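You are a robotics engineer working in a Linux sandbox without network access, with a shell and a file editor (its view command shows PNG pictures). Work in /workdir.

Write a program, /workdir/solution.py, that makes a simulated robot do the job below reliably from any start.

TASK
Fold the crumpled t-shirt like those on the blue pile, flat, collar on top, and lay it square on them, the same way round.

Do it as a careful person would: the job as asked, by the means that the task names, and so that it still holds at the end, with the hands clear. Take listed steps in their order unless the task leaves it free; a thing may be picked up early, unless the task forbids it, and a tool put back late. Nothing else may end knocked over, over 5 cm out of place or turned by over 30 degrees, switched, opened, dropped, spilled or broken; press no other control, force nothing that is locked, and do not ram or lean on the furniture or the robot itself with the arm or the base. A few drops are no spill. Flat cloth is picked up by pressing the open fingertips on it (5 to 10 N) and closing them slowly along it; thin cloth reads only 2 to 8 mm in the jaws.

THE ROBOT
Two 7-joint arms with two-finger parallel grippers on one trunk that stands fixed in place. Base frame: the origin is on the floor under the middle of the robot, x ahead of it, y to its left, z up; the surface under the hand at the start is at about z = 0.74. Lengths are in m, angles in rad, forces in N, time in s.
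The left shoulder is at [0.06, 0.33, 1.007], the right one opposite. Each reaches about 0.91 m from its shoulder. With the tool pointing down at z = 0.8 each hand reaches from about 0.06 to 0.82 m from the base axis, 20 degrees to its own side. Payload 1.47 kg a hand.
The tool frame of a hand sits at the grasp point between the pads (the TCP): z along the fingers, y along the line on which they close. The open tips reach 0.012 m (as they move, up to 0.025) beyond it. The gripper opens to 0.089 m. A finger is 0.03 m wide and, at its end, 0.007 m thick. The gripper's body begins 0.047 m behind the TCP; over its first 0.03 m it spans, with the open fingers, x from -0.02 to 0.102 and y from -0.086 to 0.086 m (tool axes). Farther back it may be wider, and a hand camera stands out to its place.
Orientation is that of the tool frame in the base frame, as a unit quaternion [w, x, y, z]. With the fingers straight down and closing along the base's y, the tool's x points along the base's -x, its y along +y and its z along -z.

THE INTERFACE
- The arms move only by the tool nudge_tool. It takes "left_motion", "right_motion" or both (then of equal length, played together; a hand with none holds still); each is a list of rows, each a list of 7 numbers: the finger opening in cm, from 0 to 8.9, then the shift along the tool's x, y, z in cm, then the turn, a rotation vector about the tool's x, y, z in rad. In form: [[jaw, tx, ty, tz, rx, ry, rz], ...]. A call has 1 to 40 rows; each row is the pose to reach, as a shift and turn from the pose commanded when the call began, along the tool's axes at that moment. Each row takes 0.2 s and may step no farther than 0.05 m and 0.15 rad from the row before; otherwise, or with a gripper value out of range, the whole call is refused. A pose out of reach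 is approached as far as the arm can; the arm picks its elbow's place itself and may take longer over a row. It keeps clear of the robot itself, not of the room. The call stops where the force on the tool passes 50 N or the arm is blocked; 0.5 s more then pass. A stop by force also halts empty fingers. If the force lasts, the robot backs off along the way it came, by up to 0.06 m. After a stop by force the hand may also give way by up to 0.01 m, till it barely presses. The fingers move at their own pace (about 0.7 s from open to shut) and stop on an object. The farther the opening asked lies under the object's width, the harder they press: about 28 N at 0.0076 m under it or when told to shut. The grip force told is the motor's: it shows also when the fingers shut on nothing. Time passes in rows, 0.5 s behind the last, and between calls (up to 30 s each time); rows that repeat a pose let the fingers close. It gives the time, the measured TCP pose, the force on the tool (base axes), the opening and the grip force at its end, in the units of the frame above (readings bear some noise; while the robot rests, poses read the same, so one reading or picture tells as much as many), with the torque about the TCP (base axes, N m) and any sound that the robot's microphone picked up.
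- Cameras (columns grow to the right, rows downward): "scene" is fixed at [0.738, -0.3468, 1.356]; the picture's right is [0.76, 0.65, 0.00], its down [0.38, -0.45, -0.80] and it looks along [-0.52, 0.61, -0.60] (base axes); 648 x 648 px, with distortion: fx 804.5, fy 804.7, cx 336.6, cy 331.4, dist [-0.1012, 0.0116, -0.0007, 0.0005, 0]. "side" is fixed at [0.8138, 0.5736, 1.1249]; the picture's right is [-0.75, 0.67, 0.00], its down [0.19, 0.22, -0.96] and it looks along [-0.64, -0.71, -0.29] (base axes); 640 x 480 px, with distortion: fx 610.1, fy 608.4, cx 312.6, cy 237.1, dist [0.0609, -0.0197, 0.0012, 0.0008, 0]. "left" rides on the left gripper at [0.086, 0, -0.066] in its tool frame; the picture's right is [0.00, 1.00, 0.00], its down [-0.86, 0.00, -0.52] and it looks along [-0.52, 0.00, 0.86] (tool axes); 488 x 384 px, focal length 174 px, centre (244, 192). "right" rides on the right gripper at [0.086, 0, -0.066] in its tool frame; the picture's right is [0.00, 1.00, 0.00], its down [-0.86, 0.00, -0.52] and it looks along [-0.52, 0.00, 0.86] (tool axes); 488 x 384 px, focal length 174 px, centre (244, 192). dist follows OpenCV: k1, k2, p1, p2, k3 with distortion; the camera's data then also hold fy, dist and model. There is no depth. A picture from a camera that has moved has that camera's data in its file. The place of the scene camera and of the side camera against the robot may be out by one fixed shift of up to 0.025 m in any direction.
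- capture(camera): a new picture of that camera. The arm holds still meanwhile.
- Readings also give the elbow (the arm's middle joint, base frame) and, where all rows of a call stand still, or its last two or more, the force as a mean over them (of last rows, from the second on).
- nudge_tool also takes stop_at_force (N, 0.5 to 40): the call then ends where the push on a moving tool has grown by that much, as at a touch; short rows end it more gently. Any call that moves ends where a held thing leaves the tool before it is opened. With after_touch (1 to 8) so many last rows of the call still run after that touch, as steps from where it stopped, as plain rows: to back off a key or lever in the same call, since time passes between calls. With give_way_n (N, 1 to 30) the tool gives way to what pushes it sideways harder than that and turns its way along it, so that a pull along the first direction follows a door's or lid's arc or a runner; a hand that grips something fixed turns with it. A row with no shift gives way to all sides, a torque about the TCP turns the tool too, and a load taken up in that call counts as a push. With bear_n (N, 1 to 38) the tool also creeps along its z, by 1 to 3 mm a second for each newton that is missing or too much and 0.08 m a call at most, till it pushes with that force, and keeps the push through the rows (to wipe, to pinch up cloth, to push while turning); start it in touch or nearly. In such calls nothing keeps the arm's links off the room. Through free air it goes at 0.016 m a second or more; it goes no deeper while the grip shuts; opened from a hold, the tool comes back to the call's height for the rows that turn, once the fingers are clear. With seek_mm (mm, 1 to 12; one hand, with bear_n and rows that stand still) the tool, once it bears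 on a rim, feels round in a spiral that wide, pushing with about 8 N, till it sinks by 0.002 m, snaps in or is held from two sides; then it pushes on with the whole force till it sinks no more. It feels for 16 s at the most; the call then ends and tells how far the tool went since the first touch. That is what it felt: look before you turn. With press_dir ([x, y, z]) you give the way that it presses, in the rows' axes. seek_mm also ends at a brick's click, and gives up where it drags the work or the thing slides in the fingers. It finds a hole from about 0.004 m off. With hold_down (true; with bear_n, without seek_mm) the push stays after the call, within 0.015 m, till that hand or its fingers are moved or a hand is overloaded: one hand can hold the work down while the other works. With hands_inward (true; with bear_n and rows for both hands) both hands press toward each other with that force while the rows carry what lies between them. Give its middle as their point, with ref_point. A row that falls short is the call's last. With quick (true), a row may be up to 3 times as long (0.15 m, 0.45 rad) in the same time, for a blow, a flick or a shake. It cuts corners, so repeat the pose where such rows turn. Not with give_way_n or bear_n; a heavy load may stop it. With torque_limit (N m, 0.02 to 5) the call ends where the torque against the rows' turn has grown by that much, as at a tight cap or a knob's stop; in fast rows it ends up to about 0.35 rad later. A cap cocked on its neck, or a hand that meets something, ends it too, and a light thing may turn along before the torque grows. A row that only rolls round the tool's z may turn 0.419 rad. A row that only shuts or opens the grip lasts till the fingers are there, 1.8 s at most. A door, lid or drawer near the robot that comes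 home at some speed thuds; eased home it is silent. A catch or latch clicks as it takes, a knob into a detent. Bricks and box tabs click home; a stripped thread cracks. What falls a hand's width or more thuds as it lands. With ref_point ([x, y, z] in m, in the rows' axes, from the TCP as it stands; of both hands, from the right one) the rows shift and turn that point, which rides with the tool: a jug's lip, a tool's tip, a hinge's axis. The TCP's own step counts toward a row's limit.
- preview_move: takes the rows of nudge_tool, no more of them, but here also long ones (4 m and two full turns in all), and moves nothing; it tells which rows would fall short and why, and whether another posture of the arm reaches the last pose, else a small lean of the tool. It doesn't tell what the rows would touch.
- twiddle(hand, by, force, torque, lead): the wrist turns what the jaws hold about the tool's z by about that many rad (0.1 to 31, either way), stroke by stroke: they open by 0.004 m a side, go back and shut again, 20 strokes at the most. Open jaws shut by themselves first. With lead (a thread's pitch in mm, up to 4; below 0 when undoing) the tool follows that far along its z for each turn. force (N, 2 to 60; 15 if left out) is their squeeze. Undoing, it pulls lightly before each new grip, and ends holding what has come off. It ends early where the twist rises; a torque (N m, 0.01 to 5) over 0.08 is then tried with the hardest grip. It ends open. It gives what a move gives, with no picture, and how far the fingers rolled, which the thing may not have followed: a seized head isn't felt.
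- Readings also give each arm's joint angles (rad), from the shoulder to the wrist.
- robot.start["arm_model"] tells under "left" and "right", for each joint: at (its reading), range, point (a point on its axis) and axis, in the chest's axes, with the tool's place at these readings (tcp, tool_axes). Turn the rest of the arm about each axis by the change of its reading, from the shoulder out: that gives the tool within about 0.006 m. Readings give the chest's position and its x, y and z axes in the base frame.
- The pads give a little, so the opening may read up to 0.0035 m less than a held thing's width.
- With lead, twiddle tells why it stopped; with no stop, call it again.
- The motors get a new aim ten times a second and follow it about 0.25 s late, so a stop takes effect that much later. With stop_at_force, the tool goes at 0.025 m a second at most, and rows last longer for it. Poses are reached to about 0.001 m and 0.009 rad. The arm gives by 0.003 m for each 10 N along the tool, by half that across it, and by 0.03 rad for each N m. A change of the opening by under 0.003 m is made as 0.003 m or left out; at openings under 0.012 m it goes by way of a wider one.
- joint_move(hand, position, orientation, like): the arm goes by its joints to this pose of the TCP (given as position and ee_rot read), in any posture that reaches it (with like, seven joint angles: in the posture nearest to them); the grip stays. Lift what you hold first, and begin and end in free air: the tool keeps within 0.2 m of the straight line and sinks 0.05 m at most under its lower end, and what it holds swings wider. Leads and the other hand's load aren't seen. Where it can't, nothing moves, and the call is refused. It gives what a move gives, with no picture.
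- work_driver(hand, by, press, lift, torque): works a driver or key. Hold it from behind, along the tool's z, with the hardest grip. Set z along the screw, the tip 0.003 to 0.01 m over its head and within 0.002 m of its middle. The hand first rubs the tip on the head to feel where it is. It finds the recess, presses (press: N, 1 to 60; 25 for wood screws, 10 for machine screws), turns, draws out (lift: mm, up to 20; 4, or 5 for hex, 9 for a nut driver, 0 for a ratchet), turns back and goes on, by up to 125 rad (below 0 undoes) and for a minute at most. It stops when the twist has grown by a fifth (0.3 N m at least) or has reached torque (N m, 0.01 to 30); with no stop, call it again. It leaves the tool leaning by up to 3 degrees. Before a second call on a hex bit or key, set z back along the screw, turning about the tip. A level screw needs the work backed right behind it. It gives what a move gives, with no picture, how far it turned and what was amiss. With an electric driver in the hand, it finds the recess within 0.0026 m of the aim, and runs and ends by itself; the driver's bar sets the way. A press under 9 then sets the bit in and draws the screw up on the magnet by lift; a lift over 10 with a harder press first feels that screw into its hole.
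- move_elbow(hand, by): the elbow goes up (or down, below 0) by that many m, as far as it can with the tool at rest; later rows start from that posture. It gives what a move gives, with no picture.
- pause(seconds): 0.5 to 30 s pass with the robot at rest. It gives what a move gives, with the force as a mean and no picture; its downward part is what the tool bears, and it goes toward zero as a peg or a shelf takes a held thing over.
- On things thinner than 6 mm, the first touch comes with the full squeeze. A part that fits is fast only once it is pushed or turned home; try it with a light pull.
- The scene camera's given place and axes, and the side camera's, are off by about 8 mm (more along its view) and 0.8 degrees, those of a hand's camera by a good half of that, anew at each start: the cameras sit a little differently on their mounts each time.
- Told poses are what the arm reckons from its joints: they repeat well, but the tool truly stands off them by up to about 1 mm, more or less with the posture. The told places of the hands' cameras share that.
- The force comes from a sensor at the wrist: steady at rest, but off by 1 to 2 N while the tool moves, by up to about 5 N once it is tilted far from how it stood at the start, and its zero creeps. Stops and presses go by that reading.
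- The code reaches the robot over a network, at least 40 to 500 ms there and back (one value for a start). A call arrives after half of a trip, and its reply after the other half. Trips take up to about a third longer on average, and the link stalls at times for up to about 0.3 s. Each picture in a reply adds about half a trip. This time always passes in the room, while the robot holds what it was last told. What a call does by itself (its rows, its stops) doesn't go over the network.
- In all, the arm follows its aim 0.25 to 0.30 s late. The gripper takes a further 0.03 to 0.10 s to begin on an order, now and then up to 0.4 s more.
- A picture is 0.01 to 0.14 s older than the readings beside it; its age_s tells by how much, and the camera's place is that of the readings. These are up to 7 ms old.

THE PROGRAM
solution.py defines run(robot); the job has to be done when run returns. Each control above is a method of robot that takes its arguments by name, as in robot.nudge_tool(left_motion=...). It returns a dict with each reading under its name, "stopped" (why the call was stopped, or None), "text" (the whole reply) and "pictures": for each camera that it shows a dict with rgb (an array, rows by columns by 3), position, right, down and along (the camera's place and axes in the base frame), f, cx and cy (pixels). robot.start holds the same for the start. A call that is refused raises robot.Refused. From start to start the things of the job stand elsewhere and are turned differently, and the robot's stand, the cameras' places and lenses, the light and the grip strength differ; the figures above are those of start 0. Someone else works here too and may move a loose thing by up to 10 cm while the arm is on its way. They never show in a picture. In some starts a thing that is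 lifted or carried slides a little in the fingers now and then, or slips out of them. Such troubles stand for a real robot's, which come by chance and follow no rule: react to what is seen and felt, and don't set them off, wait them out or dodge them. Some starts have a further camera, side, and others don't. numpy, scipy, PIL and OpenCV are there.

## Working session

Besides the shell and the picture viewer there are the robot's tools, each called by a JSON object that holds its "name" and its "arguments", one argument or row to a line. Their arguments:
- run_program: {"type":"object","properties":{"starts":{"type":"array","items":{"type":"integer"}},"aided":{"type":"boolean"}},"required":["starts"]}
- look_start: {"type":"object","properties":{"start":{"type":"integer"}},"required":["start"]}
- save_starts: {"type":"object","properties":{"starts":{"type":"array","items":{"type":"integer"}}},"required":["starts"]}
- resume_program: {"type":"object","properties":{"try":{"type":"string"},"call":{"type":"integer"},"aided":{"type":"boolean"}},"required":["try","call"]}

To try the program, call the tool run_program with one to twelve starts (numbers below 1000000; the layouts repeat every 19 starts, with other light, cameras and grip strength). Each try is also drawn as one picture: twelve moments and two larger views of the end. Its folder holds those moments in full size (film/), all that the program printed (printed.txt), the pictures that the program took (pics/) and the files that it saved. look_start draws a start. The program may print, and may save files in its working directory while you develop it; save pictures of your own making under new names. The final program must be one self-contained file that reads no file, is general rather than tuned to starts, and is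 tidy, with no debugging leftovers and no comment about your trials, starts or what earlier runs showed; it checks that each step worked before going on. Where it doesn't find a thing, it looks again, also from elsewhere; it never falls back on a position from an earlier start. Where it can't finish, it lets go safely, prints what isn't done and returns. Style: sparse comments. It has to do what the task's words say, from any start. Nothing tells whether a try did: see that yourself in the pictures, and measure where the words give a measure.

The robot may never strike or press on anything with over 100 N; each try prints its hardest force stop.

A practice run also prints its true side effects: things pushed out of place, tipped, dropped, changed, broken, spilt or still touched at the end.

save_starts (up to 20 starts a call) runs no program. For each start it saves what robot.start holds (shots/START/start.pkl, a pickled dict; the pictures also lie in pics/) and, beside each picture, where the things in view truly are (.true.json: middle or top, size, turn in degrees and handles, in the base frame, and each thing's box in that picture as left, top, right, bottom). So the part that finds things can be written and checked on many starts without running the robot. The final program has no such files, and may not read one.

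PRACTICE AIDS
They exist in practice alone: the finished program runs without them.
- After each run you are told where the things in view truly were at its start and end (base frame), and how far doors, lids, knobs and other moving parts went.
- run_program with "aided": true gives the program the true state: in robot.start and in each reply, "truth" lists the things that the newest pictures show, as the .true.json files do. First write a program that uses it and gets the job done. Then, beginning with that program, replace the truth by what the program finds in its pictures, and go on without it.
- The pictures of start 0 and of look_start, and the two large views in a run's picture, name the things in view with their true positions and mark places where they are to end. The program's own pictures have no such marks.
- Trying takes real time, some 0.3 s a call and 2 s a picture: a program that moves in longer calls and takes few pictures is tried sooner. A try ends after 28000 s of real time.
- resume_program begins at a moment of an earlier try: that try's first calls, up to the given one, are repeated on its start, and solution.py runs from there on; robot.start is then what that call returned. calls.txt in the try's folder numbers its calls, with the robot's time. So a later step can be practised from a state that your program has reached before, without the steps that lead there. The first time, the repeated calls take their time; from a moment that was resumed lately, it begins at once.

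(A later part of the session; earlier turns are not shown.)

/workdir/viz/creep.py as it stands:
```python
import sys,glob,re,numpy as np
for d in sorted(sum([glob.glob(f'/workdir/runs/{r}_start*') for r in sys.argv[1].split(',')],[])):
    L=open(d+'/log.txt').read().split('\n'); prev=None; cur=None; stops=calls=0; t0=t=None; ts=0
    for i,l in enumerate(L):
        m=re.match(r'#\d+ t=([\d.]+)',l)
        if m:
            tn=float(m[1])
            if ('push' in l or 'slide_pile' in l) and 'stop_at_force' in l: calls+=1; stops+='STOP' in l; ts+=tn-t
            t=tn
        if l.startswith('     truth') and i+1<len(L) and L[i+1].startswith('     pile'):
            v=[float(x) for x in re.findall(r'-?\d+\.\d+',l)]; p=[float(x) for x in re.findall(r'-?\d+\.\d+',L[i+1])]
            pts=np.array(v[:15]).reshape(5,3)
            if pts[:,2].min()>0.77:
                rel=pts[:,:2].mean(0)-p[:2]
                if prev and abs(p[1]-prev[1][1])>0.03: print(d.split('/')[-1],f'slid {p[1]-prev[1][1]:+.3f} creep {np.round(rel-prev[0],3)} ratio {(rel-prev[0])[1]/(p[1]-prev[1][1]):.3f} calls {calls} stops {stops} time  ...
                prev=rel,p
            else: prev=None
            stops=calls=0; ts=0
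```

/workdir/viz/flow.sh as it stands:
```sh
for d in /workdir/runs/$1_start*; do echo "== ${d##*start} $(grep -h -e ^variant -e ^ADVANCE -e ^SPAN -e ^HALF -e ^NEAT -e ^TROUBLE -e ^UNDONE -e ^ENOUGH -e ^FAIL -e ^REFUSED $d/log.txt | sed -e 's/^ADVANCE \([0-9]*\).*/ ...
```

{"name": "run_program", "arguments": {
  "starts": [2060,2080,2107,2125,2142,2147,2172,2198,2208,2224,2257,2266],
  "aided": true
}}

```text
start 2060: the program ran to its end; ended at 666 s after 260 calls; force stops 0; side effects: none; picture: runs/022_start2060/film.png
truly, at the start (base frame, m): blue t-shirt middle [0.47, -0.309, 0.787], its own corners (two of the hem, then the upper outer ends) [[0.546, -0.348, 0.741], [0.526, -0.3, 0.741], [0.436, -0.189, 0.741], [0.54, -0.237, 0.741]], the middle of its top edge [0.49, -0.301, 0.838], 12% lying open; folded blue t-shirt middle [0.454, -0.724, 0.769], turned -89.0 degrees; folded blue t-shirt middle [0.471, -0.719, 0.749], turned -91.0 degrees
truly, at the end (base frame, m): blue t-shirt middle [0.432, -0.735, 0.791], its own corners (two of the hem, then the upper outer ends) [[0.56, -0.716, 0.781], [0.545, -0.845, 0.785], [0.485, -0.698, 0.795], [0.493, -0.746, 0.786]], the middle of its top edge [0.616, -0.739, 0.781], 31% lying open
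truly, parts that move: brown kit box lid flap turns from 90 (shut) to 0 (open) degrees: 0 at the start, 0 to 0 on the way, 0 at the end
Trouble: the fold across the shirt is out of true

start 2080: the program ran to its end; ended at 372 s after 148 calls; force stops 0; side effects: none; picture: runs/022_start2080/film.png
truly, at the start (base frame, m): blue t-shirt middle [0.436, -0.358, 0.787], its own corners (two of the hem, then the upper outer ends) [[0.517, -0.383, 0.741], [0.489, -0.34, 0.741], [0.383, -0.245, 0.741], [0.494, -0.275, 0.741]], the middle of its top edge [0.454, -0.347, 0.838], 12% lying open
truly, at the end (base frame, m): blue t-shirt middle [0.43, -0.783, 0.791], its own corners (two of the hem, then the upper outer ends) [[0.564, -0.74, 0.781], [0.569, -0.853, 0.78], [0.467, -0.749, 0.79], [0.485, -0.804, 0.783]], the middle of its top edge [0.612, -0.791, 0.781], 30% lying open
truly, parts that move: brown kit box lid flap turns from 90 (shut) to 0 (open) degrees: 0 at the start, 0 to 0 on the way, 0 at the end
Trouble: the fold across the shirt is out of true

start 2107: the program ran to its end; ended at 511 s after 214 calls; force stops 0; side effects: shirt pile was pushed out of place; picture: runs/022_start2107/film.png
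truly, at the start (base frame, m): blue t-shirt middle [0.349, 0.5, 0.787], its own corners (two of the hem, then the upper outer ends) [[0.402, 0.433, 0.741], [0.403, 0.485, 0.741], [0.369, 0.623, 0.741], [0.443, 0.536, 0.741]], the middle of its top edge [0.37, 0.499, 0.838], 12% lying open; folded blue t-shirt middle [0.404, -0.024, 0.769], turned -89.0 degrees; folded blue t-shirt middle [0.421, -0.019, 0.749], turned -91.0 degrees
truly, at the end (base frame, m): blue t-shirt middle [0.54, 0.349, 0.747], its own corners (two of the hem, then the upper outer ends) [[0.656, 0.688, 0.754], [0.661, 0.544, 0.742], [0.726, -0.009, 0.753], [0.294, 0.471, 0.741]], the middle of its top edge [0.383, 0.14, 0.745], 65% lying open; folded blue t-shirt middle [0.399, -0.187, 0.769], turned -89.0 degrees; folded blue t-shirt middle [0.415, -0.187, 0.749], turned -91.0 degrees
Trouble: stopped in row 14 (right hand): the held thing left the tool; the commanded pose is now the measured one

start 2125: the program ran to its end; ended at 496 s after 198 calls; force stops 0; side effects: none; picture: runs/022_start2125/film.png
truly, at the start (base frame, m): blue t-shirt middle [0.448, -0.16, 0.787], its own corners (two of the hem, then the upper outer ends) [[0.512, -0.216, 0.741], [0.504, -0.165, 0.741], [0.445, -0.035, 0.741], [0.534, -0.107, 0.741]], the middle of its top edge [0.469, -0.157, 0.838], 12% lying open; folded blue t-shirt middle [0.404, -0.674, 0.769], turned -89.0 degrees; folded blue t-shirt middle [0.421, -0.669, 0.749], turned -91.0 degrees
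truly, at the end (base frame, m): blue t-shirt middle [0.61, -0.066, 0.757], its own corners (two of the hem, then the upper outer ends) [[0.697, 0.342, 0.742], [0.466, 0.104, 0.742], [0.706, -0.348, 0.746], [0.597, -0.099, 0.741]], the middle of its top edge [0.601, -0.29, 0.751], 32% lying open
truly, parts that move: brown kit box lid flap turns from 90 (shut) to 0 (open) degrees: 0 at the start, 0 to 0 on the way, 0 at the end
Trouble: stopped in row 7 (left hand): the held thing left the tool; the commanded pose is now the measured one

start 2142: the program ran to its end; ended at 481 s after 198 calls; force stops 0; side effects: none; picture: runs/022_start2142/film.png
truly, at the start (base frame, m): blue t-shirt middle [0.516, -0.257, 0.787], its own corners (two of the hem, then the upper outer ends) [[0.589, -0.3, 0.741], [0.572, -0.252, 0.741], [0.491, -0.134, 0.741], [0.591, -0.189, 0.741]], the middle of its top edge [0.536, -0.25, 0.838], 12% lying open; folded blue t-shirt middle [0.504, -0.674, 0.769], turned -89.0 degrees; folded blue t-shirt middle [0.521, -0.669, 0.749], turned -91.0 degrees
truly, at the end (base frame, m): blue t-shirt middle [0.483, -0.685, 0.79], its own corners (two of the hem, then the upper outer ends) [[0.627, -0.614, 0.781], [0.619, -0.739, 0.781], [0.525, -0.646, 0.797], [0.535, -0.702, 0.78]], the middle of its top edge [0.667, -0.704, 0.781], 30% lying open
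Trouble: stopped in row 15 (right hand): the held thing left the tool; the commanded pose is now the measured one

start 2147: the program ran to its end; ended at 539 s after 255 calls; force stops 0; side effects: none; picture: runs/022_start2147/film.png
truly, at the start (base frame, m): blue t-shirt middle [0.582, 0.138, 0.787], its own corners (two of the hem, then the upper outer ends) [[0.658, 0.099, 0.741], [0.637, 0.147, 0.741], [0.549, 0.258, 0.741], [0.653, 0.21, 0.741]], the middle of its top edge [0.602, 0.146, 0.838], 12% lying open; folded blue t-shirt middle [0.554, -0.374, 0.769], turned -89.0 degrees; folded blue t-shirt middle [0.571, -0.369, 0.749], turned -91.0 degrees
truly, at the end (base frame, m): blue t-shirt middle [0.604, 0.09, 0.748], its own corners (two of the hem, then the upper outer ends) [[0.768, -0.252, 0.742], [0.451, -0.022, 0.751], [0.776, 0.446, 0.757], [0.343, -0.079, 0.746]], the middle of its top edge [0.469, 0.283, 0.742], 57% lying open; folded blue t-shirt middle [0.55, -0.376, 0.769], turned -90.0 degrees; folded blue t-shirt middle [0.566, -0.376, 0.749], turned -91.0 degrees
Trouble: stopped in row 3 (right hand): the held thing left the tool; the commanded pose is now the measured one
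Trouble: the hanging shirt's lowest corner wasn't caught

start 2172: the program ran to its end; ended at 553 s after 200 calls; force stops 0; side effects: none; picture: runs/022_start2172/film.png
truly, at the start (base frame, m): blue t-shirt middle [0.447, -0.18, 0.787], its own corners (two of the hem, then the upper outer ends) [[0.511, -0.236, 0.741], [0.503, -0.185, 0.741], [0.444, -0.055, 0.741], [0.533, -0.127, 0.741]], the middle of its top edge [0.468, -0.177, 0.838], 12% lying open
truly, at the end (base frame, m): blue t-shirt middle [0.44, 0.129, 0.767], its own corners (two of the hem, then the upper outer ends) [[0.373, 0.042, 0.742], [0.39, -0.168, 0.753], [0.52, 0.274, 0.745], [0.377, 0.283, 0.741]], the middle of its top edge [0.448, 0.254, 0.801], 22% lying open
Trouble: stopped in row 3 (left hand): the held thing left the tool; the commanded pose is now the measured one
Trouble: stopped in row 1 (left hand): the held thing left the tool; the commanded pose is now the measured one

start 2198: the program ran to its end; ended at 637 s after 242 calls; force stops 0; side effects: none; picture: runs/022_start2198/film.png
truly, at the start (base frame, m): blue t-shirt middle [0.39, -0.115, 0.787], its own corners (two of the hem, then the upper outer ends) [[0.444, -0.181, 0.741], [0.445, -0.129, 0.741], [0.408, 0.008, 0.741], [0.484, -0.077, 0.741]], the middle of its top edge [0.411, -0.116, 0.838], 12% lying open; folded blue t-shirt middle [0.404, -0.524, 0.769], turned -89.0 degrees; folded blue t-shirt middle [0.421, -0.519, 0.749], turned -91.0 degrees
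truly, at the end (base frame, m): blue t-shirt middle [0.381, -0.528, 0.79], its own corners (two of the hem, then the upper outer ends) [[0.494, -0.482, 0.783], [0.52, -0.582, 0.781], [0.435, -0.484, 0.788], [0.429, -0.543, 0.78]], the middle of its top edge [0.571, -0.538, 0.781], 31% lying open

start 2208: the program ran to its end; ended at 599 s after 238 calls; force stops 0; side effects: none; picture: runs/022_start2208/film.png
truly, at the start (base frame, m): blue t-shirt middle [0.593, -0.148, 0.787], its own corners (two of the hem, then the upper outer ends) [[0.649, -0.212, 0.741], [0.648, -0.161, 0.741], [0.607, -0.024, 0.741], [0.685, -0.107, 0.741]], the middle of its top edge [0.614, -0.148, 0.838], 12% lying open; folded blue t-shirt middle [0.554, -0.574, 0.769], turned -89.0 degrees; folded blue t-shirt middle [0.571, -0.569, 0.749], turned -91.0 degrees
truly, at the end (base frame, m): blue t-shirt middle [0.532, -0.581, 0.789], its own corners (two of the hem, then the upper outer ends) [[0.632, -0.507, 0.783], [0.68, -0.642, 0.781], [0.572, -0.541, 0.786], [0.583, -0.595, 0.78]], the middle of its top edge [0.709, -0.604, 0.781], 31% lying open

start 2224: the program ran to its end; ended at 347 s after 139 calls; force stops 0; side effects: none; picture: runs/022_start2224/film.png
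truly, at the start (base frame, m): blue t-shirt middle [0.472, 0.232, 0.787], its own corners (two of the hem, then the upper outer ends) [[0.555, 0.217, 0.741], [0.522, 0.257, 0.741], [0.405, 0.338, 0.741], [0.519, 0.322, 0.741]], the middle of its top edge [0.488, 0.245, 0.838], 12% lying open; folded blue t-shirt middle [0.454, -0.274, 0.769], turned -89.0 degrees; folded blue t-shirt middle [0.471, -0.269, 0.749], turned -91.0 degrees
truly, at the end (base frame, m): blue t-shirt middle [0.429, -0.275, 0.791], its own corners (two of the hem, then the upper outer ends) [[0.558, -0.213, 0.781], [0.563, -0.317, 0.781], [0.466, -0.283, 0.803], [0.485, -0.292, 0.78]], the middle of its top edge [0.616, -0.285, 0.781], 31% lying open; folded blue t-shirt middle [0.451, -0.276, 0.769], turned -89.0 degrees
Trouble: the fold across the shirt is out of true

start 2257: the program ran to its end; ended at 591 s after 254 calls; force stops 0; side effects: none; picture: runs/022_start2257/film.png
truly, at the start (base frame, m): blue t-shirt middle [0.496, -0.052, 0.787], its own corners (two of the hem, then the upper outer ends) [[0.545, -0.121, 0.741], [0.549, -0.07, 0.741], [0.523, 0.07, 0.741], [0.592, -0.021, 0.741]], the middle of its top edge [0.517, -0.054, 0.838], 12% lying open; folded blue t-shirt middle [0.454, -0.474, 0.769], turned -89.0 degrees; folded blue t-shirt middle [0.471, -0.469, 0.749], turned -91.0 degrees
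truly, at the end (base frame, m): blue t-shirt middle [0.439, -0.477, 0.789], its own corners (two of the hem, then the upper outer ends) [[0.594, -0.413, 0.781], [0.579, -0.54, 0.781], [0.482, -0.43, 0.791], [0.487, -0.495, 0.78]], the middle of its top edge [0.62, -0.492, 0.781], 30% lying open; folded blue t-shirt middle [0.45, -0.478, 0.769], turned -91.0 degrees
Trouble: stopped in row 11 (right hand): the held thing left the tool; the commanded pose is now the measured one

start 2266: the program ran to its end; ended at 554 s after 248 calls; force stops 0; side effects: none; picture: runs/022_start2266/film.png
truly, at the start (base frame, m): blue t-shirt middle [0.591, 0.223, 0.787], its own corners (two of the hem, then the upper outer ends) [[0.675, 0.208, 0.741], [0.642, 0.248, 0.741], [0.526, 0.33, 0.741], [0.639, 0.313, 0.741]], the middle of its top edge [0.608, 0.237, 0.838], 12% lying open; folded blue t-shirt middle [0.554, -0.274, 0.769], turned -89.0 degrees; folded blue t-shirt middle [0.571, -0.269, 0.749], turned -91.0 degrees
truly, at the end (base frame, m): blue t-shirt middle [0.629, 0.246, 0.759], its own corners (two of the hem, then the upper outer ends) [[0.751, -0.092, 0.748], [0.487, 0.136, 0.752], [0.728, 0.626, 0.749], [0.627, 0.152, 0.741]], the middle of its top edge [0.528, 0.315, 0.752], 30% lying open; folded blue t-shirt middle [0.552, -0.278, 0.769], turned -89.0 degrees; folded blue t-shirt middle [0.568, -0.279, 0.749], turned -91.0 degrees
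Trouble: the fold across the shirt is out of true
Trouble: stopped in row 4 (right hand): the held thing left the tool; the commanded pose is now the measured one
Trouble: stopped in row 5 (right hand): the held thing left the tool; the commanded pose is now the measured one
```

```bash
cd /workdir; sh viz/flow.sh 022 | sed -e 's/, move, follow//g' | cut -c1-620;  N=2 RES=0.00145 python3 viz/end.py 022 end 6 | cut -c1-120; python3 viz/creep.py 022 | cut -c10-70; cp viz/a.png viz/b.png; python3 viz/open.py 022 8
```

```text
== 2060 |27 sp0.752 |74 HALF 0.357 0.009 HALF 0.357 0.015 NEAT True  [-0.011, 0.003]  [0.003, 0.017] print [-0.002, -0.021] -0.035 0.005 |278 sp0.454 sp0.715 |376 the fold across the shirt is out of true) [stack, halved_frame] |466 HALF 0.363 0.0 HALF 0.363 0.001 NEAT True  [-0.007, -0.005]  [0.014, 0.021] print [0.0, -0.018] 0.015 0.005 UNDONE [] 
== 2080 |28 sp0.731 |75 the fold across the shirt is out of true) [stack, halved_frame] |164 HALF 0.359 0.003 HALF 0.359 0.004 NEAT True  [-0.013, 0.007]  [-0.001, 0.017] print [-0.004, -0.019] -0.015 0.005 UNDONE [] 
== 2107 |25 REFUSED joint_move look_closely<loose_end<advance it found no way there; nothing moved sp0.728 |103 sp0.685 |158 HALF 0.358 -0.004 HALF 0.359 0.007 NEAT False  [-0.011, 0.027]  [-0.002, -0.003] print [0.0, 0.003] -0.01 0.005 |326 Slipped( 14 (right hand)) [untangle, hang, follow, play] |382 sp0.725 sp0.693 |461 sp0.685 |511 ENOUGH 
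== 2125 |26 sp0.749 |77 Slipped( 7 (left hand)) [untangle, hang, follow, play] |115 sp0.613 sp0.704 |196 HALF 0.369 -0.008 HALF 0.369 -0.003 NEAT False  [-0.016, 0.016]  [0.006, 0.022] print [-0.007, -0.024] -0.035 0.005 |407 sp0.474 sp0.696 |495 ENOUGH 
== 2142 |26 sp0.758 Slipped( 15 (right hand)) [untangle, go, follow, play] |89 sp0.7 sp0.657 |170 sp0.687 |221 sp0.674 |274 HALF 0.356 -0.009 HALF 0.357 -0.002 NEAT True  [-0.008, -0.004]  [0.001, 0.02] print [-0.002, -0.019] -0.01 0.005 UNDONE [] 
== 2147 |22 sp0.741 |70 HALF 0.368 0.006 HALF 0.368 -0.003 NEAT True  [-0.004, 0.005]  [0.019, 0.012] print [0.001, -0.005] -0.025 0.004 |238 Slipped( 3 (right hand)) [untangle, catch, lowest_point, go] |279 sp0.654 "the hanging shirts lowest corner wasnt caught") [untangle, catch] |384 sp0.645 sp0.692 |461 sp0.659 sp0.646 |538 ENOUGH 
== 2172 |31 sp0.732 |90 HALF 0.368 0.015 HALF 0.368 0.018 NEAT True  [-0.003, 0.012]  [0.002, 0.02] print [0.005, -0.018] -0.015 0.005 |319 sp0.46 sp0.691 |421 Slipped( 3 (left hand)) [spread, play] |477 sp0.642 Slipped( 1 (left hand)) [untangle, release, grip, play] |552 ENOUGH 
== 2198 |26 sp0.731 |80 HALF 0.36 0.021 HALF 0.36 0.024 NEAT True  [-0.009, 0.002]  [-0.005, 0.007] print [0.001, -0.007] -0.02 0.004 |290 sp0.478 sp0.683 |372 sp0.756 |431 HALF 0.37 -0.026 HALF 0.37 -0.018 NEAT True  [-0.007, 0.015]  [0.001, 0.015] print [0.003, -0.015] -0.05 0.004 UNDONE [] 
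== 2208 |26 sp0.73 |76 sp0.725 |132 HALF 0.361 -0.013 HALF 0.361 -0.008 NEAT False  [-0.013, -0.012]  [0.027, 0.009] print [-0.003, -0.011] -0.01 0.005 |327 sp0.476 sp0.703 |406 HALF 0.35 -0.018 HALF 0.35 -0.019 NEAT True  [-0.014, 0.007]  [-0.002, 0.021] print [-0.009, -0.015] -0.03 0.005 UNDONE [] 
== 2224 |24 sp0.697 |77 the fold across the shirt is out of true) [stack, halved_frame] |170 HALF 0.358 0.016 HALF 0.358 0.022 NEAT True  [-0.01, 0.006]  [0.022, 0.008] print [-0.003, -0.008] -0.015 0.005 UNDONE [] 
== 2257 |24 Slipped( 11 (right hand)) [untangle, hang, follow, play] |52 sp0.609 sp0.691 |139 HALF 0.356 0.014 HALF 0.356 0.019 NEAT True  [-0.008, 0.013]  [-0.001, 0.014] print [-0.003, -0.017] -0.01 0.005 |323 sp0.453 sp0.722 |408 HALF 0.352 0.038 HALF 0.352 0.038 NEAT True  [-0.005, 0.004]  [-0.007, 0.011] print [0.002, -0.011] -0.01 0.005 UNDONE [] 
== 2266 |22 sp0.674 |67 the fold across the shirt is out of true) [stack, halved_frame] |150 HALF 0.359 0.011 HALF 0.359 0.009 NEAT True  [-0.016, 0.001]  [0.019, 0.01] print [-0.002, -0.009] -0.015 0.005 |312 Slipped( 4 (right hand)) [untangle, hang, follow, play] |338 sp0.741 sp0.669 |417 sp0.652 Slipped( 5 (right hand)) [untangle, go, follow, play] |475 sp0.628 sp0.694 |554 ENOUGH 
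2060 corners [[-17.0, 14.2], [-17.7, -15.2], [15.2, -15.2], [14.3, 13.6]] neck [16.5 -1.8] top 0.826 open 0.31 []
2060 corners [[-18.2, 10.9], [-17.3, -15.3], [14.4, -16.1], [13.7, 14.4]] neck [16.7 -0.7] top 0.823 open 0.31 []
2080 corners [[-15.2, 15.1], [-17.5, -15.6], [14.6, -16.1], [14.0, 13.9]] neck [16.3 -1.5] top 0.826 open 0.3 []
2107 corners [[-17.1, 16.5], [-16.9, -13.7], [14.7, -14.3], [13.6, 15.5]] neck [16.1 -1.3] top 0.815 open 0.31 []
2125 corners [[-17.3, 16.2], [-17.2, -15.5], [15.3, -13.9], [12.9, 13.9]] neck [16.4 -0.4] top 0.815 open 0.31 []
2142 corners [[-17.1, 13.4], [-17.6, -14.9], [15.1, -15.2], [13.7, 14.9]] neck [16.7 -2. ] top 0.82 open 0.3 []
2147 corners [[-19.0, 10.7], [-18.9, -15.0], [15.0, -13.7], [14.8, 15.0]] neck [17.4 -0.6] top 0.822 open 0.31 []
2172 corners [[-16.3, 16.1], [-17.9, -15.2], [16.2, -13.2], [13.8, 15.2]] neck [17.2 -2.1] top 0.82 open 0.32 []
2198 corners [[-17.4, 12.2], [-17.7, -14.9], [14.7, -14.9], [13.7, 14.1]] neck [16.4 -0.5] top 0.818 open 0.29 []
2198 corners [[-17.1, 16.3], [-18.2, -14.2], [14.8, -15.6], [14.9, 14.0]] neck [17. -1.] top 0.824 open 0.31 []
2208 corners [[-19.2, 9.9], [-17.9, -14.4], [14.9, -14.4], [12.9, 13.2]] neck [16.1 -0.9] top 0.843 open 0.29 []
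2208 corners [[-16.6, 15.9], [-17.3, -13.8], [14.9, -14.9], [13.7, 14.9]] neck [16.2 -1.9] top 0.812 open 0.31 []
2224 corners [[-18.6, 12.6], [-17.5, -14.4], [15.1, -14.5], [13.6, 15.4]] neck [16.5 -1.2] top 0.821 open 0.31 []
2257 corners [[-16.8, 15.7], [-17.9, -14.8], [15.0, -15.1], [12.9, 15.6]] neck [16.3 -2. ] top 0.822 open 0.31 []
2257 corners [[-16.8, 13.8], [-17.1, -14.9], [15.6, -15.1], [13.9, 15.5]] neck [17.  -1.1] top 0.82 open 0.3 []
2266 corners [[-17.8, 12.4], [-18.3, -13.9], [14.4, -14.4], [12.9, 12.9]] neck [15.8  0.3] top 0.826 open 0.29 []
2060 slid -0.569 creep [ 0.002 -0.031] ratio 0.054 calls 5 st
2060 slid -0.565 creep [ 0.001 -0.03 ] ratio 0.053 calls 5 st
2080 slid -0.568 creep [ 0.002 -0.03 ] ratio 0.053 calls 5 st
2107 slid +0.071 creep [0.    0.005] ratio 0.068 calls 1 stop
2107 slid -0.164 creep [ 0.    -0.009] ratio 0.052 calls 2 st
2125 slid -0.572 creep [-0.    -0.029] ratio 0.050 calls 5 st
2142 slid -0.523 creep [ 0.002 -0.028] ratio 0.053 calls 4 st
2147 slid -0.182 creep [ 0.001 -0.011] ratio 0.058 calls 2 st
2172 slid -0.469 creep [ 0.001 -0.026] ratio 0.056 calls 5 st
2198 slid -0.434 creep [ 0.001 -0.021] ratio 0.047 calls 4 st
2198 slid -0.438 creep [ 0.    -0.022] ratio 0.049 calls 4 st
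2208 slid -0.384 creep [-0.002 -0.02 ] ratio 0.051 calls 3 st
2208 slid -0.394 creep [ 0.002 -0.021] ratio 0.054 calls 3 st
2224 slid -0.152 creep [-0.001 -0.008] ratio 0.055 calls 2 st
2257 slid -0.357 creep [ 0.001 -0.02 ] ratio 0.057 calls 3 st
2257 slid -0.353 creep [ 0.    -0.021] ratio 0.060 calls 3 st
2266 slid -0.085 creep [-0.001 -0.005] ratio 0.064 calls 1 st
```

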